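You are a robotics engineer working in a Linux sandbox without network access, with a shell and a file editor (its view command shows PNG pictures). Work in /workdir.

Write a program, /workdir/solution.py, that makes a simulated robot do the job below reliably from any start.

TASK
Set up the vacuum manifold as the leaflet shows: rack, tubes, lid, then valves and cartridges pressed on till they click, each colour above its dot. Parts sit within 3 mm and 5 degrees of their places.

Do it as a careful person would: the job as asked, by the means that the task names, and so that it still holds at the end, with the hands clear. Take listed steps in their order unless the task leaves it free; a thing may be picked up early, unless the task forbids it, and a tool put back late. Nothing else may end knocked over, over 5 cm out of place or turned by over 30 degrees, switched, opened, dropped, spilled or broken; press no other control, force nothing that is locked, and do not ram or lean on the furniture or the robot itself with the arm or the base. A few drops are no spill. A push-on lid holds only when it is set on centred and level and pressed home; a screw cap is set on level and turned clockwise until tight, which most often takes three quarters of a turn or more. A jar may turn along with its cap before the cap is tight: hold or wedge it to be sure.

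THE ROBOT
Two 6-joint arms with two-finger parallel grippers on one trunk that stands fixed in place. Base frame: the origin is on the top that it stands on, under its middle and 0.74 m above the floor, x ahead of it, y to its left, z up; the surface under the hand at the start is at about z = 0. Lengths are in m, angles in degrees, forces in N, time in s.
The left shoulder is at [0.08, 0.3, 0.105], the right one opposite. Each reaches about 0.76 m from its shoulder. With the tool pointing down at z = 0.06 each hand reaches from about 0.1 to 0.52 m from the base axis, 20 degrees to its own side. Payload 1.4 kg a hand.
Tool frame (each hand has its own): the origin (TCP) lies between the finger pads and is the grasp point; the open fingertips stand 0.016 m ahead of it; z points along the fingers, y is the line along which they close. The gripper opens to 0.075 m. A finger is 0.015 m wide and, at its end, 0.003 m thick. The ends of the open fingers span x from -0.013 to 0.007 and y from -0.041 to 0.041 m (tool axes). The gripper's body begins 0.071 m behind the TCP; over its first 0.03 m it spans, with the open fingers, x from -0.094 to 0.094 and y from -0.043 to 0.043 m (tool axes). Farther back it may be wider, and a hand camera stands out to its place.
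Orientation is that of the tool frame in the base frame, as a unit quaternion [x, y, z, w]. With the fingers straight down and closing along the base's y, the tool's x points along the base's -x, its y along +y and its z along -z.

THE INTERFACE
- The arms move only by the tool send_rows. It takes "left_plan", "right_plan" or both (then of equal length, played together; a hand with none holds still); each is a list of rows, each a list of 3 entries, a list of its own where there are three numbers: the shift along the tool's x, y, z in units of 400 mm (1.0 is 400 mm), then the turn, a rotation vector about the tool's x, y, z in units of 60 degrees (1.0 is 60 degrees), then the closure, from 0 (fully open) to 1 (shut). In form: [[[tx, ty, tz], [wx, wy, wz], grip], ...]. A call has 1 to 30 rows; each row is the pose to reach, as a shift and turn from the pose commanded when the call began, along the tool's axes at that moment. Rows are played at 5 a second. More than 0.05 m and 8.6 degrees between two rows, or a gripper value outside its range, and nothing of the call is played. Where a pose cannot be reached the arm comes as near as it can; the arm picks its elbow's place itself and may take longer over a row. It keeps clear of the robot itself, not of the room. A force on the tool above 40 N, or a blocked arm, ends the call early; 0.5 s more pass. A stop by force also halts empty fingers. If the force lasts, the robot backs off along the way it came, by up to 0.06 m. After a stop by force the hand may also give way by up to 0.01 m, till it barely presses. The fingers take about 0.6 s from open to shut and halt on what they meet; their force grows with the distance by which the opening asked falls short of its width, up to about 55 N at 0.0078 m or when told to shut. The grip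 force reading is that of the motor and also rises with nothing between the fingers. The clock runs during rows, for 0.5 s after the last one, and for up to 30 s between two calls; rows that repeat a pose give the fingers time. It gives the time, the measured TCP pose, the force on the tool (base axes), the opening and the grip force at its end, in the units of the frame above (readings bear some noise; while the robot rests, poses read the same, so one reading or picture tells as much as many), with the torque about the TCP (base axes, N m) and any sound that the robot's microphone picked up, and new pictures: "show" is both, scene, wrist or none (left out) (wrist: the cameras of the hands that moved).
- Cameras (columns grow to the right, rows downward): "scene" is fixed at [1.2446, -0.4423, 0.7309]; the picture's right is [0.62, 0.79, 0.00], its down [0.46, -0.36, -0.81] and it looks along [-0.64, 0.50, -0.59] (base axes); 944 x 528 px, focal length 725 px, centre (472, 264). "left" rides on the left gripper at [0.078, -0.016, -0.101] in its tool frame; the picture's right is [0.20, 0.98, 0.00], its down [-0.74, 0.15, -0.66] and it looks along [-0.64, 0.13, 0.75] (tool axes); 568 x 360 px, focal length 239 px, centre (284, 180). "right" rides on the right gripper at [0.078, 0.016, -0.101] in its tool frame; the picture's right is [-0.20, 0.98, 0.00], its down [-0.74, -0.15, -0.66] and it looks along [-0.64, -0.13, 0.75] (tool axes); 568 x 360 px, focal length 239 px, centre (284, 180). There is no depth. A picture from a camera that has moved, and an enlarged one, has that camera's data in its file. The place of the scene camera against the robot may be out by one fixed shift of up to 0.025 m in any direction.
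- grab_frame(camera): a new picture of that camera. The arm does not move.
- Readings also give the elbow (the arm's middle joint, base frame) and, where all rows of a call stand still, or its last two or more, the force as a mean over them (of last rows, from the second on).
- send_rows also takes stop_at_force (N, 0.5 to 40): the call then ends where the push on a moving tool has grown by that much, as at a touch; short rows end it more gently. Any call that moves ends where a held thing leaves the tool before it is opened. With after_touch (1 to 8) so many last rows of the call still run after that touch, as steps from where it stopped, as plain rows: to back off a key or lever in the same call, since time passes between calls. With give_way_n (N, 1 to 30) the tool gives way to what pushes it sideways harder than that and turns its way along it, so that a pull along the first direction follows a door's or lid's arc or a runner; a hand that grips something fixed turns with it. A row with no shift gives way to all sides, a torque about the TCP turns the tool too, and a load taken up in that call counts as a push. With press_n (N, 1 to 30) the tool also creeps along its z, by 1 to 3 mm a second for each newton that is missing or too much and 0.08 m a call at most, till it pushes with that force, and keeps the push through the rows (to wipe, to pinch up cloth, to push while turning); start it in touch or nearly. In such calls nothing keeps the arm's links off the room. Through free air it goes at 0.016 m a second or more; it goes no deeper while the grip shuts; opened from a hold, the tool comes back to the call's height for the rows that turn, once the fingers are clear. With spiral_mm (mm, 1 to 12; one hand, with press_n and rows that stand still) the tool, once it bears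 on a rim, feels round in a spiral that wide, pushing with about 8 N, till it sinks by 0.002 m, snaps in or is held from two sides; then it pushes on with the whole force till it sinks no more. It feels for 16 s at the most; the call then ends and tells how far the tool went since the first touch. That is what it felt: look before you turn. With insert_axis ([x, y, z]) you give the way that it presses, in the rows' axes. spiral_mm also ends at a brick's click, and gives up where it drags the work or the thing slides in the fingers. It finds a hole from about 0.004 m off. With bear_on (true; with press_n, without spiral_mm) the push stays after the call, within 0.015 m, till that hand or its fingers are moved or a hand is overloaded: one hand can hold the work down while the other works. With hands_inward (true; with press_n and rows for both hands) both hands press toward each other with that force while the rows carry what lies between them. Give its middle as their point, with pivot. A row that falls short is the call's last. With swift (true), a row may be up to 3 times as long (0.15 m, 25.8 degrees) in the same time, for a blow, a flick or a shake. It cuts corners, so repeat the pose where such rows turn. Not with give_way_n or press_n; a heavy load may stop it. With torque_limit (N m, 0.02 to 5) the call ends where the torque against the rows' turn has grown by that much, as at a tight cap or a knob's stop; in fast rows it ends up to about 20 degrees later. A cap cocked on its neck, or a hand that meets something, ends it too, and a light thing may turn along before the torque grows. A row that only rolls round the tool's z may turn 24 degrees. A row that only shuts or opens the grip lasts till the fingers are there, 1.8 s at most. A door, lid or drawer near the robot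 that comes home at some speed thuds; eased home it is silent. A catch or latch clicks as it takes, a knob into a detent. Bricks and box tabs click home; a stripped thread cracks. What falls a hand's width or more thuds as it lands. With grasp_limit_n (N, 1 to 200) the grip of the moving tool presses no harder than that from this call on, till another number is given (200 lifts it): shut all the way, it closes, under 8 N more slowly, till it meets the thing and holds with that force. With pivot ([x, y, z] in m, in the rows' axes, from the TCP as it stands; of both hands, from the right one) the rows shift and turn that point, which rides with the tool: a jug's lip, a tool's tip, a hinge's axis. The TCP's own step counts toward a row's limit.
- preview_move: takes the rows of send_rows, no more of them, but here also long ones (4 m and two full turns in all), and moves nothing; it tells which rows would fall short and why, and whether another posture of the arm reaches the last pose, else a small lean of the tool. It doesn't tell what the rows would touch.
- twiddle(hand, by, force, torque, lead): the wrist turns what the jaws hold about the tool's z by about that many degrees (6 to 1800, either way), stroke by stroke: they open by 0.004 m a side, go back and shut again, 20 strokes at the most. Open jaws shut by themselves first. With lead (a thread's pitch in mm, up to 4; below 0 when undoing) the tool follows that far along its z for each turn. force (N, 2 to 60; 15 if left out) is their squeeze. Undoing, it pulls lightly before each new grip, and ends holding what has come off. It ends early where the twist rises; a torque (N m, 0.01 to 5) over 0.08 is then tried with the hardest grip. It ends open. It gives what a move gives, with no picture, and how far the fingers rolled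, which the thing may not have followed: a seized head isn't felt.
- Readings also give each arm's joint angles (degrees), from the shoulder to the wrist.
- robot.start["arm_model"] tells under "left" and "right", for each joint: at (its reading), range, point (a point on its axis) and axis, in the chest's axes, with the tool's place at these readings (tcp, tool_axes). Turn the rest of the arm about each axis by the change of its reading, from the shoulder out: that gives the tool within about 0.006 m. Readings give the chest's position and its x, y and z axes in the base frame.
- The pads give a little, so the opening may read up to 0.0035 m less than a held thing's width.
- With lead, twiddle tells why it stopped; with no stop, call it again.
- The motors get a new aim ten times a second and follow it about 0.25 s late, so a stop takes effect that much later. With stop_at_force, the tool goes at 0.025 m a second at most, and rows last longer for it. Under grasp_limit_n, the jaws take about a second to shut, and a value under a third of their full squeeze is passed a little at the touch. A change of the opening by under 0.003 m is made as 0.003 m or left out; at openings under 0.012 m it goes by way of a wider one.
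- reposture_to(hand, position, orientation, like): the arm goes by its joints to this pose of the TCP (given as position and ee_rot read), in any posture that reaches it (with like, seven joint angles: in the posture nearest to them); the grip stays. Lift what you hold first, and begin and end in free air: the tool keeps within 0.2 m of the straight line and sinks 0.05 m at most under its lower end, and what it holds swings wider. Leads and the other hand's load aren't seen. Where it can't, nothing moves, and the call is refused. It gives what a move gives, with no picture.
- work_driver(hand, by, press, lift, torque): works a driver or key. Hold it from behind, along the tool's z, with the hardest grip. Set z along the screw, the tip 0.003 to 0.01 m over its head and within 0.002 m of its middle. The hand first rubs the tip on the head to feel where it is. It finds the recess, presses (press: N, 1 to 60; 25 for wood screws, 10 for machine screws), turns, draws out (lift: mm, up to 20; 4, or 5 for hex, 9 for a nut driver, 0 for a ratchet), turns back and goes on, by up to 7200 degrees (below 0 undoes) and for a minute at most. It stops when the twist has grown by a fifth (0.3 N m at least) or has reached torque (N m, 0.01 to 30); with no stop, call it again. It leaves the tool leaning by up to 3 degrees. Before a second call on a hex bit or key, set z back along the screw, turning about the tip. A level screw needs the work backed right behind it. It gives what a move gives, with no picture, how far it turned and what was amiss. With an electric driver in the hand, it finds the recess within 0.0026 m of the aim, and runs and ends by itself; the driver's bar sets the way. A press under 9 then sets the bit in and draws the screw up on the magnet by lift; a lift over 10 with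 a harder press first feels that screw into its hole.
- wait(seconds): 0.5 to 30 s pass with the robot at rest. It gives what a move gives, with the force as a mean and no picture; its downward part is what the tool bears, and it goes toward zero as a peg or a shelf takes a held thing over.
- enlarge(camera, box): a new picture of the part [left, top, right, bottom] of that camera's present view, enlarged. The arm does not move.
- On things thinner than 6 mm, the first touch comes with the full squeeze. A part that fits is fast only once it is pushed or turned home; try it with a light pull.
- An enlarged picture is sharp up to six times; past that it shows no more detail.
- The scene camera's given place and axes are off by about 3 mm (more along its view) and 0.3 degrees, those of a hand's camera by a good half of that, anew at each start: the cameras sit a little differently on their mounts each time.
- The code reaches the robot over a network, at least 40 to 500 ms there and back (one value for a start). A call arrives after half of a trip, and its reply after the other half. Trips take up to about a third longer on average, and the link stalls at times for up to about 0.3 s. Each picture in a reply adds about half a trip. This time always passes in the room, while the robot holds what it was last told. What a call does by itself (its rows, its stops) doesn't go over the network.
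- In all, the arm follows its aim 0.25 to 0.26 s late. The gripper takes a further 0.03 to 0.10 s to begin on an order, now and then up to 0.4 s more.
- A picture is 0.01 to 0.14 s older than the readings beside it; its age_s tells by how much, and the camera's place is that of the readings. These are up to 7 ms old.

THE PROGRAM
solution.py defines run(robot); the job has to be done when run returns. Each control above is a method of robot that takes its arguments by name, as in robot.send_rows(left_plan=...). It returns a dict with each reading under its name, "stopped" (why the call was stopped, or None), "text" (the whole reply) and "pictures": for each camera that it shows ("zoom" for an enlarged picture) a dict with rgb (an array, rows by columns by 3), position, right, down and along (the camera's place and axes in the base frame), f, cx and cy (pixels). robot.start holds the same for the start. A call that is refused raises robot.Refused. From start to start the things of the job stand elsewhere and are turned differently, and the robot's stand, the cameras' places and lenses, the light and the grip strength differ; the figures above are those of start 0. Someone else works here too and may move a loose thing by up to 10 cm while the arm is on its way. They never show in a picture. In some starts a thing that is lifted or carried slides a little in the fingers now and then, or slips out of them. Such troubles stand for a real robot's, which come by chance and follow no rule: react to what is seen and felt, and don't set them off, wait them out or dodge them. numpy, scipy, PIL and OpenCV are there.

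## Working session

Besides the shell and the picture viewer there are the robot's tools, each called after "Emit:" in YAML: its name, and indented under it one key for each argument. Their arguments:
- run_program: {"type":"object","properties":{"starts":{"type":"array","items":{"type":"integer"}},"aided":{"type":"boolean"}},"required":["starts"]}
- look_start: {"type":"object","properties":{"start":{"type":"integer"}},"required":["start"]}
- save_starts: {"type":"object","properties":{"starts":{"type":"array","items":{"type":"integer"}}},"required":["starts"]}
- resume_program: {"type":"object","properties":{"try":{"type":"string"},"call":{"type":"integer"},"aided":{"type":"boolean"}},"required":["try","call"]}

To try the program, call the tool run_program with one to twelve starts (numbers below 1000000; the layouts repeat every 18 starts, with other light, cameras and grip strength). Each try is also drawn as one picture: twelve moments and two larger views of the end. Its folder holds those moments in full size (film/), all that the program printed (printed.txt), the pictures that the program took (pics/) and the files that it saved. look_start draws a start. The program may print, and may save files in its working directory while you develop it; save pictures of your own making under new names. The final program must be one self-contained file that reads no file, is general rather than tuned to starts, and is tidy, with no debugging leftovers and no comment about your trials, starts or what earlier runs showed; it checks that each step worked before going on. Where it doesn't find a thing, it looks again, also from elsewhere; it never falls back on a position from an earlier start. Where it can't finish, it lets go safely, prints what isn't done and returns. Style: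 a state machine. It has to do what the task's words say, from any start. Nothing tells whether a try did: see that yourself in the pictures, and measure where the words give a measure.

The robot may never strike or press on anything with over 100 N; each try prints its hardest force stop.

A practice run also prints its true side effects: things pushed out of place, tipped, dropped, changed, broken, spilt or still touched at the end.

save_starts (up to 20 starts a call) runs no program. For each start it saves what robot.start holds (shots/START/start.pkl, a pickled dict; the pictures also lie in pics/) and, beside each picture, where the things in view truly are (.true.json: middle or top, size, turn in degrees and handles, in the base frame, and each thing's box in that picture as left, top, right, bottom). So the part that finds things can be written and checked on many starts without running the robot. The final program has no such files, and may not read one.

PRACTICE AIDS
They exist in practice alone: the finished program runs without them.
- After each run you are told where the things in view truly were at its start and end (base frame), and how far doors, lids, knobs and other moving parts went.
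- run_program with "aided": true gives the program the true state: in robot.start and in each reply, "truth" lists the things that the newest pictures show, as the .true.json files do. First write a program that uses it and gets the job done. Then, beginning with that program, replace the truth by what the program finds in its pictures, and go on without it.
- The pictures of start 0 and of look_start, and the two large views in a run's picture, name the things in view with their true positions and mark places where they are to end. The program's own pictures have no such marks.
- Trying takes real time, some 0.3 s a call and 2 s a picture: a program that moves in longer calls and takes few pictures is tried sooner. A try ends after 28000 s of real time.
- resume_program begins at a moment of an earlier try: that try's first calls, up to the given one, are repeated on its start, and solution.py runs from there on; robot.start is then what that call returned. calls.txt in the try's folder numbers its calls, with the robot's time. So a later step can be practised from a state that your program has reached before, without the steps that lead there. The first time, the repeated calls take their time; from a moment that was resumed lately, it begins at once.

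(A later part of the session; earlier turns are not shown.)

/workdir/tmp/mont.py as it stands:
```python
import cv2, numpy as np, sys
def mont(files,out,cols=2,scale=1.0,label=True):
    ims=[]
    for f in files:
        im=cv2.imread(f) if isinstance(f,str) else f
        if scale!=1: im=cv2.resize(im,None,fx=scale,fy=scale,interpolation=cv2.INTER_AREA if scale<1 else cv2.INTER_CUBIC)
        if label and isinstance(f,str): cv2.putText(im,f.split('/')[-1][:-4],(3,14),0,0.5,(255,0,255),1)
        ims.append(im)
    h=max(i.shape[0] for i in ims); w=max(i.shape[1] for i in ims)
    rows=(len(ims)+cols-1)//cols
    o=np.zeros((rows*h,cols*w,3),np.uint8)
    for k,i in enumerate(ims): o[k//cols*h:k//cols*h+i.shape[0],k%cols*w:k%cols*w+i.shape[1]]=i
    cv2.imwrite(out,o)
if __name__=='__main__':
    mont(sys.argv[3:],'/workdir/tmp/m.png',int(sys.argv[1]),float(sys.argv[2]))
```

```bash
cd /workdir; cat src/30_vision.py
```

```text
# ---------------------------------------------------------------------------------------------
# Pictures, and what the model predicts in them
# ---------------------------------------------------------------------------------------------

def tones(rgb):
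    """Brightness and two hue coordinates that don't depend on it."""
    r, g, b = np.moveaxis(np.log(np.asarray(rgb, np.float32) + 14), -1, 0)
    return np.stack([(r + g) / 2, r - g, b - (r + g) / 2], -1)


CLASS_TONES = {  # middle and spread in the open, and the same behind glass
    "unknown": ((4.70, 0.27, -0.70), (0.70, 0.080, 0.15), (5.80, 0.00, 0.00), (0.20, 0.200, 0.30)),
    "bench": ((5.05, -0.12, -0.51), (0.38, 0.050, 0.11), (4.98, -0.15, -0.48), (0.25, 0.040, 0.07)),
    "dark": ((4.15, 0.00, -0.31), (0.36, 0.080, 0.13), (4.55, -0.03, -0.42), (0.22, 0.055, 0.07)),
    "grey": ((4.92, 0.03, -0.35), (0.24, 0.040, 0.07), (4.95, -0.02, -0.38), (0.13, 0.030, 0.04)),
    "white": ((5.30, 0.08, -0.45), (0.32, 0.055, 0.10), (5.10, -0.01, -0.44), (0.26, 0.050, 0.07)),
    "red": ((4.45, 1.00, -0.95), (0.60, 0.300, 0.40), (4.75, 0.33, -0.62), (0.35, 0.140, 0.14)),
    "yellow": ((5.05, 0.18, -1.70), (0.55, 0.120, 0.42), (5.00, 0.06, -1.05), (0.35, 0.070, 0.22)),
    "green": ((4.35, -0.75, -0.50), (0.55, 0.210, 0.25), (4.65, -0.40, -0.45), (0.30, 0.095, 0.12)),
    "blue": ((4.10, -0.28, 0.40), (0.60, 0.200, 0.22), (4.55, -0.14, -0.02), (0.35, 0.100, 0.13))}
CLASS_OF = np.array([PAINT[{"hand": "dark", "shade": "dark", "milky": "white", "paper": "white"}.get(name, name)]
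                     for name in PAINTS])
VEILED = len(CLASS_TONES)
COLOURED = np.isin(2 * list(CLASS_TONES), COLOURS)


def class_table(column):
    """For each colour, in steps of three, how likely it shows each class (0 to 255)."""
    tone = tones(np.stack(grid(*[np.arange(100) * 3 + 1.5] * 3), -1))
    odds = [np.exp(-0.5 * norm((tone - np.float32(row[column])) / np.float32(row[column + 1])) ** 2)
            for row in CLASS_TONES.values()]
    odds[0] += 0.005
    chance = np.stack(odds, -1) / sum(odds)[:, None]
    chance[:, 0] = 0.5 * (1 - chance[:, COLOURED[:VEILED]].sum(1))
    return (255 * chance).astype(np.uint8).reshape(100, 100, 100, -1)


CLASS_TABLE = np.concatenate([class_table(0), class_table(2)], -1)


class Lens:
    """A pinhole camera at a pose."""

    def __init__(self, picture, pose=None):
        self.focal, self.middle = picture["f"], np.array([picture["cx"], picture["cy"]]) - 0.5
        self.size, self.pose = np.array(np.shape(picture["rgb"])[1::-1]), pose

    def pixels(self, points):
        """Pixels of points given in the camera's frame."""
        return self.focal * points[..., :2] / np.maximum(points[..., 2:], 1e-3) + self.middle

    def project(self, points):
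        return self.pixels(carry(inverse(self.pose), points))

    def rays(self, pixels):
        flat_rays = (np.asarray(pixels, float) - self.middle) / self.focal
        return unit(np.concatenate([flat_rays, np.ones(flat_rays.shape[:-1] + (1,))], -1)) @ self.pose[:3, :3].T

    def inside(self, pixels, border=0):
        return np.all((pixels >= border) & (pixels <= self.size - 1 - border), -1)

    def scale(self, point):
        """Pixels a metre at a point."""
        return self.focal / max(carry(inverse(self.pose), point)[2], 0.03)


def bench_colour(rgb):
    """The colour of the lit bench in a picture, or None if it shows too little of it."""
    pixels = np.asarray(rgb, np.float32)[::4, ::4].reshape(-1, 3)
    _, redness, blueness = tones(pixels).T
    lit = pixels[:, 1] > 0.45 * np.percentile(pixels[:, 1], 98)
    pixels = pixels[(redness < -0.03) & (redness > -0.3) & (blueness < -0.25) & lit]
    if len(pixels) < 0.08 * len(lit):
        return None
    return np.median(pixels[pixels[:, 1] >= np.percentile(pixels[:, 1], 35)], axis=0)


class View(Lens):
    """One picture, balanced so that the bench has its usual colour."""

    def __init__(self, camera, picture, balance):
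        super().__init__(picture)
        rgb = cv2.GaussianBlur(np.asarray(picture["rgb"], np.float32), (0, 0), 0.7) * np.float32(balance)
        bench = bench_colour(rgb)
        gain = 220 / np.percentile(rgb[::4, ::4, 1], 97) if bench is None else PAINT_RGB[PAINT["bench"], 1] / bench[1]
        self.camera, self.rgb, self.maps = camera, rgb * np.float32(np.clip(gain, 0.5, 2)), {}

    def classes(self, blur=0):
        """How likely each pixel shows each class, blurred by so many pixels."""
        if blur not in self.maps:
            if blur:
                self.maps[blur] = cv2.blur(cv2.blur(self.classes(), (2 * blur + 1,) * 2), (blur | 1,) * 2)
            else:
                r, g, b = np.moveaxis(np.minimum(self.rgb / 3, 99).astype(np.uint8), -1, 0)
                self.maps[blur] = CLASS_TABLE[r, g, b]
        return self.maps[blur]


class Hits:
    """What rays from one point meet among placed shapes, each given as (owner, pose, solids)."""

    def __init__(self, shapes, origin, rays):
        self.origin, self.rays, self.count = origin, rays, 0
        self.depth = np.where(rays[:, 2] < -1e-3, -origin[2] / np.minimum(rays[:, 2], -1e-3), 9.0)
        x, y, _ = self.points().T
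        self.paint = np.where((x > 0) & (x < 1.0) & (y > -0.33) & (y < 0.42), PAINT["bench"], PAINT["unknown"])
        self.shape, self.upward = np.full(len(rays), -1), np.ones(len(rays))
        self.veils = {PAINT[name]: np.full(len(rays), np.inf) for name in ("clear", "glass")}
        for _, pose, solids in shapes:
            self.add(pose, solids)

    def add(self, pose, solids):
        start, local = carry(inverse(pose), self.origin), self.rays @ pose[:3, :3]
        for solid in solids:
            offset = solid.centre - start
            gap = offset @ offset - solid.reach ** 2
            near = np.flatnonzero(local @ offset > np.sqrt(gap)) if gap > 0 else np.arange(len(local))
            if not len(near):
                continue
            depth, normal = solid.hit(start, local[near])
            if solid.paint in self.veils:
                np.minimum.at(self.veils[solid.paint], near, depth)
                continue
            closer = depth < self.depth[near]
            near = near[closer]
            self.depth[near], self.paint[near], self.shape[near] = depth[closer], solid.paint, self.count
            self.upward[near] = normal[closer] @ pose[2, :3]
        self.count += 1

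    def points(self):
        return self.origin + self.depth[:, None] * self.rays

    def colours(self):
        rgb = PAINT_RGB[self.paint] * (0.75 + 0.25 * self.upward)[:, None]
        for paint, depth in self.veils.items():
            rgb += (depth < self.depth)[:, None] * PAINT_OPACITY[paint] * (PAINT_RGB[paint] - rgb)
        return rgb

    def classes(self):
        return (CLASS_OF[self.paint] + VEILED * (self.veils[PAINT["glass"]] < self.depth)) * (self.paint > 0)


def outline_samples(view, pose, solids, spacing):
    """Points and tangents on a shape's edges and silhouettes, about `spacing` pixels apart."""
    eye = carry(inverse(pose), view.pose[:3, 3])
    points, tangents = [np.zeros((0, 3))], [np.zeros((0, 3))]
    for solid in solids:
        step = max(spacing * norm(solid.centre - eye) / view.focal, 1.2 * MM, solid.reach / 25)
        for start, end, radius in solid.lines:
            count = int(norm(end - start) / step)
            along = start + ((np.arange(count) + 0.5) / max(count, 1))[:, None] * (end - start)
            tangent = unit(end - start)
            to_eye = eye - start - ((eye - start) @ tangent) * tangent
            sine = min(radius / max(norm(to_eye), 1e-6), 1.0)
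            across = np.sqrt(1 - sine ** 2) * np.cross(tangent, unit(to_eye))
            for side in (-1, 1) if radius else (0,):
                outward = radius * (side * across + sine * unit(to_eye))
                buried = (outward * ((start + end) / 2 - solid.centre) < -1e-9).any()
                points.append(along[:0 if buried else count] + outward)
                tangents.append(np.tile(tangent, (len(points[-1]), 1)))
        for centre, axis, radius in solid.circles:
            count = max(int(2 * np.pi * radius / step), 8)
            radial = ring(axis, count)
            points.append(centre + radius * radial)
            tangents.append(np.cross(axis, radial))
    groups = np.repeat(np.arange(len(points)), [len(p) for p in points])
    return np.vstack(points), np.vstack(tangents), groups


class Outline:
    """The visible edges of some owners in a view, with the step of colour expected across each."""

    def __init__(self, view, shapes, owners, spacing=4):
        self.view = view
        eye, to_camera, columns = view.pose[:3, 3], inverse(view.pose), []
        for index, (owner, pose, solids) in enumerate(shapes):
            local, tangent, group = outline_samples(view, pose, solids if owner in owners else [], spacing)
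            columns.append((local, carry(pose, local), tangent @ pose[:3, :3].T,
                            np.full(len(local), index), group + 1000 * index))
        local, points, tangent, shape, group = (np.concatenate(column) for column in zip(*columns))
        seen = carry(to_camera, points)
        pixel = view.pixels(seen)
        along = view.pixels(carry(to_camera, points + 0.1 * MM * tangent)) - pixel
        scale = view.focal / np.maximum(seen[:, 2], 1e-3)
        keep = np.flatnonzero((seen[:, 2] > 0.03) & view.inside(pixel, 4) & (norm(along) > 0.02 * MM * scale))
        normal = unit(along[keep, ::-1] * (1, -1))
        pixel, scale, depth = pixel[keep], scale[keep], norm(points[keep] - eye)
        aside = np.maximum(1.6, 1.4 * MM * scale)[:, None] * normal
        hits = Hits(shapes, eye, view.rays(np.vstack([pixel + part * aside for part in (-1, 1, 0, -0.3, 0.3)])))
        rgb, paint, reach, met = (a.reshape((5, len(keep)) + a.shape[1:])
                                  for a in (hits.colours(), hits.paint, hits.depth, hits.shape))
        open_side = paint[:2] == PAINT["unknown"]
        hidden = reach[2] < depth - np.where(met[2] == shape[keep], 6 * MM, 2 * MM)
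        hidden |= ((reach[:2] < depth - 12 * MM) & (met[:2] != shape[keep])).any(0)
        hidden |= (open_side & (reach[:2] < depth + 4 * MM)).any(0) | open_side.all(0)
        kind = CLASS_OF[paint]
        good = ~hidden & (kind[0] != kind[1]) & (kind[:2] == kind[3:]).all(0) & (norm(rgb[1] - rgb[0]) > 28)
        self.local, self.points, self.shape, self.group = (a[keep][good] for a in (local, points, shape, group))
        self.normal, self.scale = normal[good], scale[good]
        self.sides, self.open_side = rgb[:2, good], open_side[:, good]

    def match(self, pixel, reach):
        """Distance along each normal from `pixel` to the likeliest edge; NaN where there is none."""
        half = int(np.ceil(reach.max())) + 3
        offsets = np.arange(-half, half + 1, dtype=np.float32)
        where = (pixel[:, None] + offsets[:, None] * self.normal[:, None]).astype(np.float32)
        profile = cv2.remap(self.view.rgb, where[..., 0], where[..., 1], cv2.INTER_LINEAR,
                            borderMode=cv2.BORDER_REPLICATE)
        before, after, offsets = profile[:, :-4], profile[:, 4:], offsets[2:-2]
        first = np.where(self.open_side[0, :, None, None], before, self.sides[0][:, None])
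        second = np.where(self.open_side[1, :, None, None], after, self.sides[1][:, None])
        expected, change = second - first, profile[:, 3:-1] - profile[:, 1:-3]
        strength = np.maximum((change * unit(expected)).sum(-1), 0)
        hue_miss = sum(norm((tones(seen + 25) - tones(want + 25)) * (0.55, 1.2, 0.9)) ** 2
                       for seen, want in ((before, first + expected / 8), (after, second - expected / 8)))
        peak = (strength >= np.roll(strength, 1, 1)) & (strength > np.roll(strength, -1, 1))
        peak &= (strength > np.maximum(7, 0.1 * norm(expected))) & (strength > 0.5 * norm(change))
        peak &= (np.abs(offsets) <= reach[:, None]) & (hue_miss < 0.8)
        merit = peak * np.sqrt(strength) * np.exp(-2 * hue_miss - (offsets / reach[:, None]) ** 2)
        best = np.clip(merit.argmax(1), 1, len(offsets) - 2)
        low, top, high = (strength[np.arange(len(best)), best + k] for k in (-1, 0, 1))
        fine = 0.5 * (high - low) / np.maximum(2 * top - low - high, 1e-6)
        return np.where(merit.max(1) > 0, offsets[best] + np.clip(fine, -1, 1), np.nan)


def sphere_points(count):
    height, angle = 1 - (2 * np.arange(count) + 1) / count, np.arange(count) * np.pi * (3 - np.sqrt(5))
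    return np.column_stack([np.sqrt(1 - height ** 2) * np.cos(angle), np.sqrt(1 - height ** 2) * np.sin(angle), height])


class Aspects:
    """For each direction of view, points that a shape shows, with their classes, and points just
    outside of it, with the negative of the class that has to end before them."""

    DIRECTIONS, COUNT, SIZE = sphere_points(300), 240, 80

    def __init__(self, solids, centre, reach):
        self.solids, self.centre, self.reach = solids, centre, reach
        self.points = np.zeros((len(self.DIRECTIONS), self.COUNT, 3), np.float32)
        self.classes = np.zeros(self.points.shape[:2], np.int8)

    def take(self, eyes, count):
        nearest = ((eyes - self.centre) @ self.DIRECTIONS.T).argmax(1)
        for index in np.unique(nearest):
            if not self.classes[index, 0]:
                self.draw(index)
        return self.points[nearest, :count], self.classes[nearest, :count]

    def draw(self, index):
        direction, border, aloft = self.DIRECTIONS[index], 3.5 * MM + 0.06 * self.reach, shift(z=5.0)
        steps = np.linspace(-1, 1, self.SIZE) * (self.reach + border)
        hits = Hits([(None, aloft, self.solids)], carry(aloft, self.centre + 2 * direction),
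                    unit(np.stack(grid(steps, steps), -1) @ ring(direction, 4)[:2] - 2 * direction))
        gap, nearest = ndimage.distance_transform_edt((hits.shape < 0).reshape(self.SIZE, -1), steps[1] - steps[0],
                                                      return_indices=True)
        gap, nearest = gap.ravel(), (nearest[0] * self.SIZE + nearest[1]).ravel()
        classes = hits.classes()[nearest] * np.select([gap == 0, np.abs(gap / border - 0.75) < 0.3], [1, -1])
        shown = np.flatnonzero(classes)
        if not len(shown):
            self.points[index], self.classes[index] = self.centre, PAINT["white"]
            return
        inner = np.maximum(classes[shown], 0)
        weight = np.bincount(inner)[inner] ** -0.4
        weight[inner == 0] *= 0.5 * weight[inner > 0].sum() / weight[inner == 0].sum()
        marks = shown[np.searchsorted(np.cumsum(weight) / weight.sum(), np.arange(self.COUNT) * 0.618034 % 1)]
        hits.depth = hits.depth[nearest]
        self.points[index], self.classes[index] = hits.points()[marks] - aloft[:3, 3], classes[marks]


class Backdrop(Hits):
    """The model drawn coarsely into a view, to weigh what a thing would add to it."""

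    def __init__(self, view, shapes):
        self.view, self.step = view, int(view.size[0] // 140)
        columns, rows = (np.arange(0, size, self.step) + (self.step - 1) / 2 for size in view.size)
        self.rows = len(rows)
        super().__init__(shapes, view.pose[:3, 3], view.rays(np.stack(grid(columns, rows), -1)))

    def cell(self, column, row):
        return column // self.step * self.rows + row // self.step

    def weigh(self, thing, poses, blur_mm=0.0, count=Aspects.COUNT):
        """For the points of a thing at each pose: what speaks for it there, what speaks against it,
        how much could speak for it at best, and whether it is a coloured one."""
        view = self.view
        in_camera = (inverse(view.pose) @ poses).astype(np.float32)
        points, classes = thing.aspects.take(inverse(in_camera)[:, :3, 3], count)
        seen = carry(in_camera, points)
        pixel = np.rint(view.pixels(seen))
        inside = view.inside(pixel) & (seen[..., 2] > 0.02)
        column, row = np.moveaxis((pixel * inside[..., None]).astype(int), -1, 0)
        cell = self.cell(column, row)
        scale = view.focal / np.maximum(carry(in_camera, thing.centre)[:, 2], 0.05)
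        blur = blur_mm * MM * np.median(scale)
        chances = view.classes(int(2 ** min(np.round(np.log2(blur)), 5)) if blur > 0.7 else 0)
        depth = norm(seen)
        weight = (inside & (depth < self.depth[cell] + 6 * MM + 0.1 * (classes < 0) * thing.reach)) * 1.5 / count
        weight *= np.minimum(thing.reach * scale / 16, 1)[:, None]
        behind, kind = self.classes()[cell], np.abs(classes)
        kind = np.where(self.veils[PAINT["glass"]][cell] < depth, kind % VEILED + VEILED, kind)
        behind = np.where(kind > VEILED, behind % VEILED + VEILED * (behind > 0), behind)
        own = chances[row, column, kind] / 255
        against = np.where(classes > 0, chances[row, column, behind] / 255, own * (behind != kind) * (behind > 0))
        return weight * own * (classes > 0), weight * against, weight * (classes > 0), COLOURED[kind]
```

```bash
cd /workdir; cat src/40_world.py
```

```text
# ---------------------------------------------------------------------------------------------
# The world model and its filter
# ---------------------------------------------------------------------------------------------

def spread(shifts_mm, turns_deg):
    return np.concatenate([np.broadcast_to(shifts_mm, 3) * MM, np.broadcast_to(turns_deg, 3) * DEG])


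class Frame:
    """A pose relative to a parent frame, with six error states in the filter."""

    def __init__(self, world, parent=None, local=np.eye(4), sigma=np.zeros(6)):
        self.world, self.parent, self.local = world, parent, local
        self.states = world.new_states(sigma)
        world.frames.append(self)

    def pose(self):
        error = self.world.error[self.states]
        local = self.local @ nudge(error) if error.any() else self.local
        return local if self.parent is None else self.parent.pose() @ local

    def jacobian(self):
        """Twist about the base origin for each error state."""
        out = np.zeros((6, len(self.world.error))) if self.parent is None else self.parent.jacobian()
        out[:, self.states] = adjoint(self.pose())
        return out

    def loosen(self, sigma, axes=None):
        """Adds an uncertainty, given in the frame's own axes or in those of a pose."""
        mapping = np.eye(6) if axes is None else adjoint(inverse(self.pose()) @ axes)
        self.world.covariance[self.states, self.states] += (mapping * sigma ** 2) @ mapping.T


class Thing(Frame):
    def __init__(self, world, kind, colour=None):
        super().__init__(world)
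        self.kind, self.colour, self.known = kind, colour, False
        self.name = f"{colour} {kind}" if colour else kind
        self.solids = SHAPES[kind](colour)
        self.skin = skin_points(self.solids, 5 * MM if colour else 12 * MM)
        self.centre = (self.skin.min(0) + self.skin.max(0)) / 2
        self.reach = norm(self.skin - self.centre).max()
        self.aspects = Aspects(self.solids, self.centre, self.reach)

    def middle(self):
        return carry(self.pose(), self.centre)

    def put(self, pose, sigma, parent=None, axes=None):
        """Sets it at a pose, with an uncertainty in the base's axes about its middle (or in given axes)."""
        self.parent, self.known = parent or self.world.bench, True
        self.local = inverse(self.parent.pose()) @ pose
        self.world.fade(self.states, 0.0)
        self.loosen(sigma, shift(*self.middle()) if axes is None else axes)


class Linkage:
    """An arm as it truly stands: its foot is off, and each joint has an offset and a give under load."""

    PRIOR = np.array([1.2, 1.2, 1.2, 2.5, 2.5, 2.5, 0.01, 0.1, 0.1, 0.7, 1.5, 1.0]) * DEG

    def __init__(self, world, hand, joints):
        self.world, self.hand, self.read = world, hand, joints
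        self.foot = Frame(world, None, shift(*SHOULDER[hand]), spread((6, 4, 3), (0.4, 1.0, 0.1)))
        self.states, self.values = world.new_states(self.PRIOR), np.zeros(len(self.PRIOR))
        self.loads = weight_torques(hand, joints)

    def set_reading(self, joints):
        self.read, self.loads = joints, weight_torques(self.hand, joints)

    def misreading(self, loads):
        values = self.values + self.world.error[self.states]
        return values[:6] + values[6:] * loads

    def joints(self):
        return self.read + self.misreading(self.loads)

    def reading_for(self, joints):
        return joints - self.misreading(weight_torques(self.hand, joints))

    def displacement(self):
        return self.foot.pose() @ shift(*-SHOULDER[self.hand])

    def links(self, joints):
        return list(self.displacement() @ np.array(link_poses(self.hand, joints)))

    def pose(self):
        return self.displacement() @ tool_pose(self.hand, self.joints())

    def jacobian(self):
        out = self.foot.jacobian()
        twists = adjoint(self.displacement()) @ joint_twists(self.hand, self.joints())
        out[:, self.states] = np.hstack([twists, twists * self.loads])
        return out


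def picture_pose(picture):
    pose = shift(*picture["position"])
    pose[:3, :3] = Rotation.from_matrix(np.array([picture[k] for k in ("right", "down", "along")]).T).as_matrix()
    return pose


def read_joints(reply, hand):
    """Joint angles from a reply, sharpened by its finer readings of the tool's and elbow's places."""
    a, side = np.array(reply[hand + "_joint angles"]) * DEG, SIDES[hand]
    joints = np.array([-side * a[0], a[1], a[3], a[4], -side * (a[5] - np.pi / 2), -side * a[6]])
    poses, twists = link_poses(hand, joints), joint_twists(hand, joints)
    rows, misses = [np.eye(6) / (0.04 * DEG)], [np.zeros(6)]
    for key, link in (("_position", 6), ("_elbow", 2)):
        point = poses[link][:3, 3]
        rows.append((twists[:3] + np.cross(twists[3:].T, point).T) * (np.arange(6) < link) / (0.1 * MM))
        misses.append((reply[hand + key] - point) / (0.1 * MM))
    return joints + np.linalg.lstsq(np.vstack(rows), np.concatenate(misses), rcond=None)[0]


class World:
    """Where everything is, and how sure that is."""

    HAND_SLACK = spread(1.2, 0.3)

    def __init__(self, start):
        self.error, self.covariance, self.frames = np.zeros(0), np.zeros((0, 0)), []
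        self.bench = Frame(self, None, shift(0.3), spread((25, 25, 0), (0, 0, 1)))
        self.cameras = {"scene": Frame(self, None, picture_pose(start["pictures"]["scene"]), spread(14, 0.35))}
        self.arms, self.hands, self.openings = {}, {}, {}
        for hand in SIDES:
            self.arms[hand] = Linkage(self, hand, read_joints(start, hand))
            self.hands[hand] = Frame(self, self.arms[hand], np.eye(4), self.HAND_SLACK)
            mount = inverse(self.hands[hand].pose()) @ picture_pose(start["pictures"][hand])
            self.cameras[hand] = Frame(self, self.hands[hand], mount, spread((1.2, 1.2, 2), 0.2))
        self.lenses, self.balances = {}, {}
        for camera in self.cameras:
            picture = start["pictures"][camera]
            bench = bench_colour(picture["rgb"])
            self.lenses[camera] = Lens(picture)
            self.balances[camera] = np.ones(3) if bench is None else PAINT_RGB[PAINT["bench"]] / bench
        self.large = [Thing(self, kind) for kind in ("stand", "tank", "lid", "rack", "leaflet", "board")]
        self.stand, self.tank, self.lid, self.rack, self.leaflet, self.board = self.large
        self.parts = {(kind, colour): Thing(self, kind, colour)
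                      for kind in ("tube", "cartridge", "valve") for colour in COLOURS}
        self.everything = self.large + list(self.parts.values())
        self.take_reading(start)

    def new_states(self, sigma):
        count = len(sigma)
        self.error, self.covariance = np.pad(self.error, (0, count)), np.pad(self.covariance, (0, count))
        self.covariance[-count:, -count:] = np.diag(sigma ** 2)
        return slice(len(self.error) - count, len(self.error))

    def fade(self, states, keep):
        self.covariance[states] *= keep
        self.covariance[:, states] *= keep

    def take_reading(self, reply):
        """Follows the arms.  What the arm's model leaves unexplained is forgotten as the arm moves on."""
        for hand, arm in self.arms.items():
            joints, frame = read_joints(reply, hand), self.hands[hand]
            keep = np.exp(-np.sqrt(np.abs(joints - arm.read).max() / (80 * DEG)))
            frame.local = nudge(keep * twist_of(frame.local))
            self.fade(frame.states, keep)
            frame.loosen(self.HAND_SLACK * np.sqrt(1 - keep ** 2))
            arm.set_reading(joints)
            self.openings[hand] = reply[hand + "_gripper_width"]

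    def things(self):
        return [thing for thing in self.everything if thing.known]

    def held_by(self, hand):
        return next((thing for thing in self.things() if thing.parent is self.hands[hand]), None)

    def in_hand(self, thing):
        return thing.parent in self.hands.values()

    def tool_at(self, hand, joints):
        return self.arms[hand].links(joints)[-1] @ self.hands[hand].local

    def joints_for(self, hand, tool):
        """True joint angles for true tool pose(s)."""
        return solve_joints(hand, inverse(self.arms[hand].displacement()) @ tool @ inverse(self.hands[hand].local))

    def arm_shapes(self, hand, joints=None):
        arm = self.arms[hand]
        tool = self.hands[hand].pose() if joints is None else self.tool_at(hand, joints)
        links = arm.links(arm.joints() if joints is None else joints)
        shapes = [(hand, pose, solids) for pose, solids in zip(links, LINK_SHAPES)]
        shapes += [(hand, tool @ shift(y=side * self.openings[hand] / 2), FINGER_SHAPES[side]) for side in (-1, 1)]
        return shapes + [(hand, tool, HAND_SHAPES[hand]), (hand, tool @ self.cameras[hand].local, CAMERA_SHAPE)]

    def still_shapes(self, without=()):
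        shapes = [(thing, thing.pose(), thing.solids) for thing in self.things() if thing not in without]
        return shapes + [(None, np.eye(4), FIXTURE_SHAPE)]

    def shapes(self, camera=None):
        """All that is in the model, but for the body of a hand's own camera."""
        arms = [self.arm_shapes(hand)[:-1 if hand == camera else None] for hand in SIDES]
        return self.still_shapes() + arms[0] + arms[1]

    def relative_jacobian(self, frame, reference, axes):
        """Twist of a frame against another, in the axes of a pose, for each error state."""
        return adjoint(inverse(axes)) @ (frame.jacobian() - reference.jacobian())

    def doubt(self, frame, reference, axes):
        """Covariance of a frame against another, in the axes of a pose."""
        jacobian = self.relative_jacobian(frame, reference, axes)
        return jacobian @ self.covariance @ jacobian.T

    def edge_equations(self, outline, things, reach_mm):
        """Normal equations of one view's edges, and for each thing how many edges fit, of how many."""
        view, camera = outline.view, self.cameras[outline.view.camera]
        view.pose, camera_jacobian = camera.pose(), camera.jacobian()
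        information, pull, tally = np.zeros_like(self.covariance), np.zeros_like(self.error), {}
        owned = {things[index]: outline.shape == index for index in np.unique(outline.shape)}
        for thing, own in owned.items():
            outline.points[own] = carry(thing.pose(), outline.local[own])
        seen = carry(inverse(view.pose), outline.points)
        reach = np.clip(reach_mm * MM * outline.scale, 1.5 + reach_mm / 2, 40)
        miss = outline.match(view.pixels(seen), reach)
        found, miss = np.isfinite(miss), np.nan_to_num(miss)
        slope = np.column_stack([outline.normal, -(outline.normal * seen[:, :2]).sum(1) / seen[:, 2]])
        slope = (slope * view.focal / seen[:, 2:]) @ view.pose[:3, :3].T
        rows = np.hstack([slope, np.cross(outline.points, slope)])
        sigma = np.hypot(0.4, 0.25 * MM * outline.scale)
        _, group, size = np.unique(outline.group, return_inverse=True, return_counts=True)
        weight = found / (1 + (miss / np.maximum(1.5 * sigma, reach / 3)) ** 2) ** 2
        weight /= sigma ** 2 * (1 + size[group] / 3)
        for thing, own in owned.items():
            jacobian = thing.jacobian() - camera_jacobian
            weighted = rows[own].T * weight[own]
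            information += jacobian.T @ (weighted @ rows[own]) @ jacobian
            pull += jacobian.T @ (weighted @ miss[own])
            tally[thing] = np.array([(found & (np.abs(miss) < 2.2 * sigma))[own].sum(), own.sum()])
        return information, pull, tally

    def fit(self, views, reaches=(6, 4, 3, 2, 1.5, 1), only=None):
        """Matches the known things' edges in present views.  Nothing is kept until `accept` is called."""
        things = self.things()
        for step, reach in enumerate(reaches):
            if step in (0, len(reaches) // 2):
                self.aim(views)
                outlines = [Outline(view, self.shapes(view.camera), only or things) for view in views]
            information, pull = np.zeros_like(self.covariance), np.zeros_like(self.error)
            tally = {thing: np.zeros(2) for thing in things}
            for outline in outlines:
                if len(outline.local):
                    more_information, more_pull, counts = self.edge_equations(outline, things, reach)
                    information, pull = information + more_information, pull + more_pull
                    for thing, count in counts.items():
                        tally[thing] += count
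            posterior = np.linalg.solve(np.eye(len(pull)) + self.covariance @ information, self.covariance)
            self.error = posterior @ (pull + information @ self.error)
        self.aim(views)
        return (posterior + posterior.T) / 2, tally

    def aim(self, views):
        for view in views:
            view.pose = self.cameras[view.camera].pose()

    def accept(self, posterior):
        """Moves the error states into the poses and values that they belong to."""
        self.covariance = posterior
        for frame in self.frames:
            frame.local = frame.local @ nudge(self.error[frame.states])
        for arm in self.arms.values():
            arm.values = arm.values + self.error[arm.states]
        self.error[:] = 0

    def reject(self, views):
        self.error[:] = 0
        self.aim(views)
```

```bash
cd /workdir; cat src/50_find.py
```

```text
# ---------------------------------------------------------------------------------------------
# Finding things, and keeping track of them
# ---------------------------------------------------------------------------------------------

WORK_AREA = np.array([[-0.05, -0.33], [0.85, 0.42]])
RESTING = spread((0.25, 0.25, 0.02), (0.01, 0.01, 0.12))
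GRIPPED = spread(0.15, 0.3)
SLIDING = spread((2, 0, 2), (0, 4, 0))
SEATED = {"rack": spread((1.2, 1.2, 0.3), (0.1, 0.1, 0.6)), "lid": spread((1, 1, 0.6), (0.2, 0.1, 0.5)),
          "tube": spread((0.8, 0.8, 0.3), 0.8), "valve": spread((0.2, 0.2, 0.7), 0.5),
          "cartridge": spread((0.4, 0.4, 0.7), 0.8)}
STEADY_LEANS = {"tube": (0.0, 90 * DEG), "valve": (0.0, 90 * DEG, np.pi), "cartridge": (0.0, 87.3 * DEG)}
PROPPED_LEANS = (65 * DEG, 77 * DEG, 101 * DEG)


def in_work_area(points):
    return ((points[..., :2] > WORK_AREA[0]) & (points[..., :2] < WORK_AREA[1])).all(-1)


def distances(shapes, points, within=0.05):
    """Distance from each point to the bench or the nearest hard solid; exact only up to `within`."""
    every = points.reshape(-1, 3)
    out = np.minimum(every[:, 2], within)
    low, high = every.min(0) - within, every.max(0) + within
    for _, pose, solids in shapes:
        hard = [solid for solid in solids if solid.hard]
        centres, reaches = carry(pose, np.array([s.centre for s in hard])), np.array([[s.reach] for s in hard])
        close = ((centres + reaches > low) & (centres - reaches < high)).all(1)
        if close.any():
            local = carry(inverse(pose), every)
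            for solid in itertools.compress(hard, close):
                near = np.flatnonzero(norm(local - solid.centre) < solid.reach + out)
                out[near] = np.minimum(out[near], solid.distance(local[near]))
    return out.reshape(points.shape[:-1])


def climb(merit, pose, axes, covariance, rounds=6, count=140):
    """Improves a pose by drawing twists (in the given axes) ever closer around the best ones."""
    random, mean = np.random.default_rng(1), np.zeros(6)
    for left in range(rounds, 0, -1):
        twists = random.multivariate_normal(mean, covariance, count, method="eigh", check_valid="ignore")
        twists[0] = mean
        elite = twists[np.argsort(-merit(axes @ nudge(twists) @ inverse(axes) @ pose, left / rounds))[:count // 10]]
        mean, covariance = elite[:count // 30].mean(0), np.cov(elite.T) + 0.12 * covariance
    best = axes @ nudge(mean) @ inverse(axes) @ pose
    return merit(best[None], 0.0)[0], best


def seat_on(world, thing, colour=None):
    """The thing that a thing belongs on, and its pose there."""
    if thing.kind == "rack":
        return world.tank, shift(z=TANK_FLOOR)
    if thing.kind == "lid":
        return world.tank, shift(z=TANK_RIM - LID_SEAT)
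    colour = colour or thing.colour
    if thing.kind == "tube":
        facing = np.sign(world.rack.pose()[:3, 0] @ world.tank.pose()[:3, 0])
        return world.rack, shift(facing * PORT_X[colour], 0, RACK_FLOOR)
    if thing.kind == "valve":
        return world.lid, shift(PORT_X[colour], 0, LID_TOP - TIP)
    return world.parts["valve", colour], shift(z=LENGTH["valve"] - TIP)


def sockets(world, thing):
    """Each known place that is made to take a thing, as its holder and the thing's pose there."""
    seats = []
    if thing.colour:
        depth = RAIL_TOP["valve"] - TIP if thing.kind == "valve" else BOARD_TOP
        seats += [(world.stand, seat) for seat in shift(SLOT_X, SLOT_Y[thing.kind], depth)]
        seats += [seat_on(world, thing, colour) for colour in COLOURS]
    elif thing.kind in ("rack", "lid"):
        seats += [(world.tank, seat_on(world, thing)[1] @ turn(2, yaw)) for yaw in (0, np.pi)]
    return [(holder, holder.pose() @ seat) for holder, seat in seats if holder.known and lean_of(holder.pose()) < 0.2]


def freedom(thing, pose):
    """How far a pose from a search may be off, in the base's axes."""
    if thing.kind in ("rack", "lid"):
        return spread((3, 3, 1.5), (1.2, 1.2, 2))
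    if not thing.colour:
        return spread(thing.reach / MM / 30 * np.array([1, 1, 0]), (0, 0, 2))
    if np.abs(lean_of(pose) - np.array(STEADY_LEANS[thing.kind])).min() < 1e-4:
        return spread((1.5, 1.5, 0), (0, 0, 6 * np.sin(lean_of(pose))))
    return spread(1.5, (4, 4, 6))


class Finder:
    """Searches the present views for things that the model lacks."""

    def __init__(self, world, views):
        self.world, self.views = world, views
        self.backdrops = [Backdrop(view, world.shapes(view.camera)) for view in views]

    def evidence(self, thing, poses, blur_mm=0.0, count=Aspects.COUNT):
        """Sums for, against and at best (first axis), over plain and coloured points (second axis)."""
        sums = np.zeros((3, 2, len(poses)))
        for backdrop in self.backdrops:
            for part in np.array_split(np.arange(len(poses)), len(poses) * count // 100000 + 1):
                *terms, coloured = backdrop.weigh(thing, poses[part], blur_mm, count)
                sums[:, :, part] += [[(term * ~coloured).sum(1), (term * coloured).sum(1)] for term in terms]
        return sums

    def support(self, thing, poses, blur_mm=0.0, count=Aspects.COUNT):
        """By how much the thing would explain the views better, and by how much it could at best."""
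        pro, against, shown = self.evidence(thing, poses, blur_mm, count)
        gain = pro - against
        if thing.kind in ("cartridge", "lid"):
            return np.minimum(gain.sum(0), 0.15 * gain.sum(0) + 4 * gain.min(0)), shown.sum(0)
        return gain.sum(0), shown.sum(0)

    def unrest(self, thing, poses):
        """A penalty for poses in which a thing would float, or sink into something."""
        skin = thing.skin[::max(len(thing.skin) // 45, 1)]
        gaps = distances(self.world.still_shapes([thing]), carry(poses, skin), 0.02) / MM
        if not thing.colour:
            return np.maximum(-gaps.min(1) - 5, 0) * 0.08
        upper = skin[:, 2] > thing.centre[2] + 4 * MM
        afloat = np.where(np.abs(poses[:, 2, 2]) > 0.95, gaps.min(1), np.maximum(gaps[:, upper].min(1), gaps[:, ~upper].min(1)))
        return (np.maximum(afloat - 1.5, 0) + np.maximum(-gaps.min(1) - 1.5, 0)) * 0.08

    @staticmethod
    def large_seeds(thing):
        low, high = WORK_AREA + (((0.8, 0.35), (0.2, -0.15)) if thing.kind == "leaflet" else ((0.2, 0.1), (-0.05, -0.03)))
        span = {"rack": np.pi, "board": np.pi / 2, "leaflet": np.pi / 3}.get(thing.kind, 2 * np.pi)
        x, y, yaw = grid(np.arange(low[0], high[0], 0.02), np.arange(low[1], high[1], 0.02),
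                         np.arange(-span / 2, span / 2, 15 * DEG))
        return flat(x, y, BOARD_TOP / 2 if thing.kind in ("rack", "lid") else 0.0, yaw)

    def part_seeds(self, thing, count=1500):
        """Standing and lying poses that put a part's coloured band on pixels that nothing explains."""
        random, paint, seeds = np.random.default_rng(2), PAINT[thing.colour], [np.zeros((0, 4, 4))]
        for backdrop in self.backdrops:
            view, behind = backdrop.view, backdrop.points()
            explained = ndimage.binary_dilation((backdrop.paint == paint).reshape(-1, backdrop.rows)).ravel()
            row, column = np.nonzero(view.classes(1)[..., paint::VEILED].max(-1) > 150)
            cell = backdrop.cell(column, row)
            veiled = backdrop.classes()[cell] >= VEILED
            free = ~explained[cell] & ~np.isin(backdrop.paint[cell], (PAINT["unknown"], PAINT["hand"], PAINT["paper"]))
            free &= veiled | (view.classes(1)[row, column, paint] > 150)
            if free.sum() < 6:
                continue
            pick = random.choice(np.flatnonzero(free), count)
            rays = view.rays(np.column_stack([column[pick], row[pick]]))
            leans = random.choice(3 * STEADY_LEANS[thing.kind][thing.kind != "valve":] + PROPPED_LEANS, count)
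            poses = turn(2, random.uniform(0, 2 * np.pi, count)) @ turn(1, leans)
            ground = np.choose(random.integers(3, size=count), [0, BOARD_TOP, behind[cell[pick], 2]])
            band = carry(poses, thing.solids[0].centre)
            height = ground - carry(poses, thing.skin)[..., 2].min(1) + band[:, 2]
            eye = view.pose[:3, 3]
            poses[:, :3, 3] = eye + rays * ((height - eye[2]) / np.minimum(rays[:, 2], -0.05))[:, None] - band
            seeds.append(poses[in_work_area(poses[:, :3, 3])])
        return np.concatenate(seeds)

    def candidates(self, thing):
        """The best places of a thing, each as (merit, parent, pose), the best first."""
        blur_mm, strictness = 3 if thing.colour else 10, 0.6 if thing.kind == "board" else 0.2

        def merit(poses, coarseness):
            gains, bests = self.support(thing, poses, 0.6 * blur_mm * coarseness ** 2, 120)
            return gains - strictness * bests - (0 if self.world.in_hand(thing) else self.unrest(thing, poses))

        if self.world.in_hand(thing):
            value, pose = climb(merit, thing.pose(), thing.parent.pose(), np.diag((4 * SLIDING) ** 2), 8, 300)
            return [(value, thing.parent, pose)]
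        found = []
        for holder, pose in sockets(self.world, thing):
            (gain,), (shown,) = self.support(thing, pose[None])
            if gain > max(0.55 * shown, 0.4):
                return [(gain, holder, pose)]
            found.append((1.2 * gain - 0.2 * shown, holder, pose))
        seeds = self.part_seeds(thing) if thing.colour else self.large_seeds(thing)
        if len(seeds):
            seeds = seeds[np.argsort(-self.support(thing, seeds, blur_mm, 45)[0])[:500]]
            seeds = seeds[np.argsort(-merit(seeds, 1.0))]
        if thing.parent:
            seeds = np.concatenate([thing.pose()[None], seeds])
        for _ in range(5):
            if not len(seeds):
                break
            sigma = 2.2 * freedom(thing, seeds[0])
            value, pose = climb(merit, seeds[0], shift(*carry(seeds[0], thing.centre)), np.diag(sigma ** 2))
            found.append((value * (0.85 if sigma.all() else 1), self.world.bench, pose))
            ends = carry(seeds, thing.centre + thing.reach * np.array([[-1], [1]]) * (UP if thing.colour else (1, 0, 0)))
            seeds = seeds[norm((ends - ends[0]) * (1, 1, 5)).max(1) > 0.7 * thing.reach]
        return sorted(found, key=lambda entry: -entry[0])

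    def try_out(self, thing, parent, pose):
        """Fits a thing from a pose on.  Gives the filter's result and a merit, which is zero for a poor fit."""
        if parent is self.world.bench:
            thing.put(pose, 1.5 * freedom(thing, pose) + spread(0.15, 0.4 if thing.colour else 0.02))
        elif isinstance(parent, Thing):
            thing.put(pose, SEATED[thing.kind], parent, pose)
        else:
            thing.put(pose, SLIDING + GRIPPED, parent, parent.pose())
        posterior, tally = self.world.fit(self.views, (2.5, 1.5, 1, 1) if thing.colour else (7, 5, 3, 2, 1.5, 1), [thing])
        (gain,), (shown,) = self.support(thing, thing.pose()[None])
        share = edge_share(tally[thing])
        return posterior, gain * (0.5 + share) * (gain > max(0.2, 0.3 * shown) and share > (0.4 if thing.colour else 0.55))

    def find(self, thing):
        world, candidates, merits = self.world, self.candidates(thing), []
        before = thing.parent, thing.local, world.covariance.copy()
        for value, parent, pose in candidates[:3]:
            if value > max(0.04, 0.7 * candidates[0][0]):
                merits.append(self.try_out(thing, parent, pose)[1] * value)
                world.reject(self.views)
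        (thing.parent, thing.local, world.covariance), thing.known = before, False
        if max(merits, default=0) > 0:
            world.accept(self.try_out(thing, *candidates[np.argmax(merits)][1:])[0])

    def include(self, thing):
        for backdrop in self.backdrops:
            backdrop.add(thing.pose(), thing.solids)

    def agreement(self, thing):
        """The share of a known thing that has its colours in the views; near one if little of it shows."""
        pro, _, shown = self.evidence(thing, thing.pose()[None])[:, 1 if thing.colour else 0:, 0].sum(1)
        return (pro + 0.12) / (shown + 0.12)


def edge_share(counts):
    return (counts[0] + 8) / (counts[1] + 11)


def pull_in(world, views):
    """Where a camera's place is too unsure for matching edges, sets the error states by a coarse search."""
    things = [thing for thing in world.large if thing.known and not world.in_hand(thing) and thing is not world.leaflet]
    if not things:
        return
    anchor, wanted = things[0], {}
    axes = shift(*anchor.middle())
    for view in views:
        camera, move = world.cameras[view.camera], np.eye(4)
        covariance = world.doubt(anchor, camera, axes)
        if camera not in wanted and view.camera != "scene" and np.trace(covariance[:3, :3]) > (7 * MM) ** 2:
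            backdrop = Backdrop(view, world.shapes(view.camera)[len(world.things()):])

            def merit(moves, coarseness):
                weighed = [backdrop.weigh(thing, moves @ thing.pose(), 14 * coarseness ** 2, 120) for thing in things]
                return sum((pro - against).sum(1) for pro, against, _, _ in weighed)

            value, best = climb(merit, move, axes, 1.5 * covariance, 8, 400)
            move = best if value > 0.25 else move
        wanted.setdefault(camera, inverse(view.pose) @ move @ anchor.pose())
    jacobian = np.vstack([world.relative_jacobian(anchor, camera, axes) for camera in wanted])
    noise = np.diag(np.tile(spread(0.2, 0.1) ** 2, len(wanted)))
    gain = world.covariance @ jacobian.T @ np.linalg.inv(jacobian @ world.covariance @ jacobian.T + noise)
    for _ in range(3):
        moves = np.array([camera.pose() @ seen @ inverse(anchor.pose()) for camera, seen in wanted.items()])
        world.error += gain @ twist_of(inverse(axes) @ moves @ axes).ravel()


def observe(world, views, doubted=()):
    """Brings the model up to date with present views.  Doubted things are searched for anew, and so is
    any thing that isn't where it was.  A thing that is plainly gone and not found becomes unknown."""
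    world.aim(views)
    if not world.things():
        Finder(world, views[:1]).find(world.stand)
    for thing in world.things():
        if world.in_hand(thing):
            thing.loosen(SLIDING / 4, thing.parent.pose())
        elif thing.parent is world.bench:
            thing.loosen(RESTING, shift(*thing.middle()))
    pull_in(world, views)
    posterior, tally = world.fit(views)
    finder = Finder(world, views)
    agreement = {thing: finder.agreement(thing) for thing in world.things()}
    doubted = [thing for thing in world.things()
               if thing in doubted or agreement[thing] < 0.6 or edge_share(tally[thing]) < 0.5]
    if doubted:
        for thing in doubted:
            thing.known = False
        world.reject(views)
        pull_in(world, views)
        posterior, _ = world.fit(views)
    world.accept(posterior)
    missing = [thing for thing in world.everything if not thing.known]
    finder = Finder(world, views) if missing else None
    for thing in missing:
        finder.find(thing)
        thing.known = thing.known or agreement.get(thing, 0) > 0.45 or world.in_hand(thing)
        if thing.known:
            finder.include(thing)
```

```bash
cd /workdir; cat dev/rb.py dev/util.py solution.py tmp/det.py
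```

```text
import numpy as np, pickle, time
from kin import *
class RB:
    def __init__(s,robot):
        s.r=robot; s.last=robot.start; s.log=[]; s.n=0
        s.cmd={h:pread(s.last,h) for h in SIDE}; s.grip={h:0.0 for h in SIDE}
        s.rec('start',{},robot.start)
    def rec(s,name,kw,r):
        d={k:v for k,v in r.items() if k!='pictures'}
        d['pictures']={c:{k:v for k,v in p.items() if k!='rgb'} for c,p in r.get('pictures',{}).items()}
        s.log.append(dict(n=s.n,name=name,kw=kw,r=d,cmd={h:s.cmd[h].copy() for h in SIDE},t=time.time()))
    def call(s,name,**kw):
        s.n+=1
        r=getattr(s.r,name)(**kw); s.rec(name,kw,r)
        if 'left_position' in r: s.last=r
        return r
    def save(s): pickle.dump(s.log,open('log.pkl','wb'))
    def rows(s,plans,**kw):
        n=max(len(p) for p in plans.values()); a={}
        for h,P in plans.items():
            P=list(P)+[P[-1]]*(n-len(P)); rows=[]
            for M in P:
                D=inv(s.cmd[h])@M
                rows.append([list(D[:3,3]/0.4),list(Rot.from_matrix(D[:3,:3]).as_rotvec()/np.radians(60)),s.grip[h]])
            a[h+'_plan']=rows; s.cmd[h]=P[-1].copy()
        return s.call('send_rows',**a,**kw)
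    def jpath(s,h,M):
        q0=ik(h,s.cmd[h]); q1=ik(h,M); assert ok(q1),(h,M,q1)
        n=1
        while True:
            P=[fk(h,q0+(q1-q0)*k/n) for k in range(n+1)]
            D=[inv(a)@b for a,b in zip(P,P[1:])]
            if max(np.linalg.norm(d[:3,3]) for d in D)<0.04 and max(Rot.from_matrix(d[:3,:3]).magnitude() for d in D)<np.radians(8): return P[1:]
            n+=1
    def go(s,goals,**kw):
        P={h:s.jpath(h,M) for h,M in goals.items()}
        while max(len(p) for p in P.values())>30:
            s.rows({h:p[:30] for h,p in P.items()}); P={h:(p[30:] or p[-1:]) for h,p in P.items()}
        r=s.rows(P,**kw)
        if r['stopped']: print('STOP',s.n,r['stopped'])
        return r
    def zoom(s,cam,pic,p,z=6):
        d=np.array(p)-pic['position']; k=pic['f']/(d@pic['along']); u=pic['cx']+k*d@pic['right']; v=pic['cy']+k*d@pic['down']
        W,H=2*pic['cx'],2*pic['cy']; w,h=W/z/2,H/z/2
        u=np.clip(u,w,W-w); v=np.clip(v,h,H-h)
        return s.call('enlarge',camera=cam,box=[int(u-w),int(v-h),int(u+w),int(v+h)])
    def repost(s,h,M):
        r=s.call('reposture_to',hand=h,position=[float(x) for x in M[:3,3]],orientation=[float(x) for x in Rot.from_matrix(M[:3,:3]).as_quat()])
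        s.cmd[h]=M.copy(); s.log[-1]['cmd'][h]=M.copy(); return r
def which(robot):
    import json,glob
    p=robot.start['pictures']['scene']['position']
    for f in glob.glob('/workdir/shots/*/pics/000_scene.json'):
        if np.linalg.norm(np.array(json.load(open(f))['position'])-p)<1e-3: return int(f.split('/')[3])
def campose(p): return T(np.array([p['right'],p['down'],p['along']]).T,p['position'])
import os; os.environ['OPENBLAS_NUM_THREADS']='1'
import sys,json,glob,pickle,time; sys.path[:0]=['/workdir/dev','/workdir/tmp']
from sol import *
import sol
from mont import mont
np.set_printoptions(precision=2,suppress=True,linewidth=170)
NAMES={'manifold tank':('tank',(23,0,62)),'collection rack':('rack',(0,0,49)),'manifold lid':('lid',(0,0,26.5)),'lid board':('board',(0,0,4)),'cartridge board':('stand',(0,0,23))}
def tname(t):
    if t['name'] in NAMES: return NAMES[t['name']][0]
    w=t['name'].split(); return w[0]+' '+w[-1]
def mid(th):
    for k,c in NAMES.values():
        if k==th.kind: return np.array(c)*MM
    return np.array([0,0,LENGTH[th.kind]/2])
def allthings(w): return {f.name:f for f in w.frames if isinstance(f,sol.Thing)}
def loadpic(f):
    p=json.load(open(f[:-4]+'.json')); p['rgb']=cv2.imread(f)[...,::-1].copy(); p['file']=f; return p
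def loadrun(run):
    L=pickle.load(open(f'/workdir/runs/{run}/log.pkl','rb'))
    F={c:sorted(glob.glob(f'/workdir/runs/{run}/pics/*_{c}.png'),key=lambda f:int(f.split('/')[-1].split('_')[0])) for c in ('scene','left','right','zoom')}
    for l in L:
        for c in l['r']['pictures']: l['r']['pictures'][c]['file']=F[c].pop(0)
    return L
def draw(o,s=1):
    v=o.view; im=cv2.resize(np.clip(v.rgb,0,255).astype(np.uint8)[...,::-1].copy(),None,fx=s,fy=s,interpolation=cv2.INTER_CUBIC)
    if len(o.local)==0: return im
    P=v.project(o.world)
    for p,n,m in zip(P,o.normal,o.miss):
        a=tuple(np.rint(((p+.5)*s-.5)*16).astype(int))
        if np.isnan(m): cv2.circle(im,a,16,(0,0,255),-1,cv2.LINE_AA,4)
        else:
            cv2.line(im,a,tuple(np.rint(((p+n*m*4+.5)*s-.5)*16).astype(int)),(255,255,0),1,cv2.LINE_AA,4); cv2.circle(im,a,12,(255,0,255),-1,cv2.LINE_AA,4)
    return im
def withpics(r):
    for p in r['pictures'].values(): p['rgb']=cv2.imread(p['file'])[...,::-1].copy()
    return r
def draw(w,v,s=1,reach_mm=1.5):
    v.pose=w.cameras[v.camera].pose(); o=Outline(v,w.shapes(v.camera),w.things())
    im=cv2.resize(np.clip(v.rgb,0,255).astype(np.uint8)[...,::-1].copy(),None,fx=s,fy=s,interpolation=cv2.INTER_CUBIC)
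    if len(o.local)==0: return im
    P=v.project(o.points); miss=o.match(P,np.clip(reach_mm*MM*o.scale,2.5,40))
    for p,n,m in zip(P,o.normal,miss):
        a=tuple(np.rint(((p+.5)*s-.5)*16).astype(int))
        if np.isnan(m): cv2.circle(im,a,14,(0,0,255),-1,cv2.LINE_AA,4)
        else:
            cv2.line(im,a,tuple(np.rint(((p+n*m*4+.5)*s-.5)*16).astype(int)),(255,255,0),1,cv2.LINE_AA,4); cv2.circle(im,a,10,(255,0,255),-1,cv2.LINE_AA,4)
    return im
def truthof(L):
    T={}
    for l in L:
        for t in l['r'].get('truth',[]): T[tname(t)]=t
    return T
def err(th,t):
    P=th.pose(); d=(carry(P,mid(th))-t['centre'])/MM
    if th.colour: a=lean_of(P)/DEG-t['tilt']
    else:
        per={'rack':180,'board':90}.get(th.kind,360); a=(yaw_of(P)/DEG-t['yaw']+per/2)%per-per/2
    return d,a
def put_truth(w,T):
    for th in w.everything:
        t=T.get(th.name)
        if t and t['tilt']==0:
            P=flat(*t['centre'],t['yaw']*DEG)@shift(*-mid(th)); P[2,3]=round(P[2,3]/0.004)*0.004; th.put(P,spread((.3,.3,.01),(.01,.01,.3)))
    t=T['red tube']; w.stand.put(flat(*t['centre'][:2],0,t['yaw']*DEG)@shift(-.026,-.062),spread((.3,.3,.01),(.01,.01,.3)))
    w.leaflet.put(flat(0.893+round(w.stand.middle()[0]-.29,1),0.16,0,-3*DEG),spread((8,8,.1),(.1,.1,2)))
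import sys; sys.path.insert(0,'/workdir/dev')
from rb import *
def Q(h,a): s=SIDE[h]; return np.radians(a)*[s,1,1,1,s,s]
def run(robot):
    b=RB(robot); sc=robot.start['pictures']['scene']
    try:
        for h in SIDE: b.repost(h,tool((0.36,0.3*SIDE[h],0.24),0,35))
        for k,a in enumerate(([0,-20,115,68,43,-98],[17,-2,89,69,51,-73])):
            P={h:b.jpath(h,fk(h,Q(h,a))) for h in SIDE}
            b.rows({h:p+p[-1:]*2 for h,p in P.items()},show='both')
            if k==0: b.zoom('scene',sc,(0.56,0.14,0.05),2)
            else: b.zoom('scene',sc,(0.28,0.03,0.02),2.5)
    finally: b.save()
import sys; sys.path.insert(0,'/workdir/dev')
from util import *
def survey(run,verbose=False):
    L=loadrun(run); R=[withpics(l['r']) for l in L]; T=truthof(L); w=World(R[0]); ts=[time.time()]
    V=lambda r,c,k=None: View(c,r['pictures'][k or c],w.balances[c]); out=[]; s=''
    for k in (3,5):
        w.take_reading(R[k]); views=[V(R[k],c) for c in ('scene','left','right')]
        if k==5: views.append(V(R[6],'scene','zoom'))
        found.clear(); observe(w,views)
        ts.append(time.time()); s+=str([th.name for th in w.everything if not th.known])
        if verbose: out+=[draw(w,v,660/v.size[0]) for v in views[:3]]
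    bad=[th.name+' %s %.0f'%(err(th,T[th.name])[0].round(),err(th,T[th.name])[1]) for th in w.everything if th.known and th.name in T and (norm(err(th,T[th.name])[0]-err(w.stand,T['stand'])[0]*[1,1,0])>3 or abs(err(th,T[th.name])[1])>5)]
    print(run[-2:],np.diff(ts),s,found,(w.leaflet.pose()[:2,3]*1000).round(),err(w.stand,T['stand'])[0].round(),bad,flush=True)
    for th in w.everything: th.aspects=None
    pickle.dump(w,open(f'tmp/w{run[-2:]}.pkl','wb'))
    return out
found=[]; oc=Finder.candidates
def cand(self,th):
    c=oc(self,th); found.append(th.name)
    if len(sys.argv)==2: print(th.name,*['%.2f %s %.0f %.0f;'%(m,(carry(P,th.centre)*1000).round(),lean_of(P)/DEG,yaw_of(P)/DEG) for m,_,P in c[:4]])
    return c
Finder.candidates=cand
if __name__=='__main__':
    for n in sys.argv[1:]: out=survey(f'006_start{n}',len(sys.argv)==2)
    if out: mont(out,"tmp/m.png",3)
```

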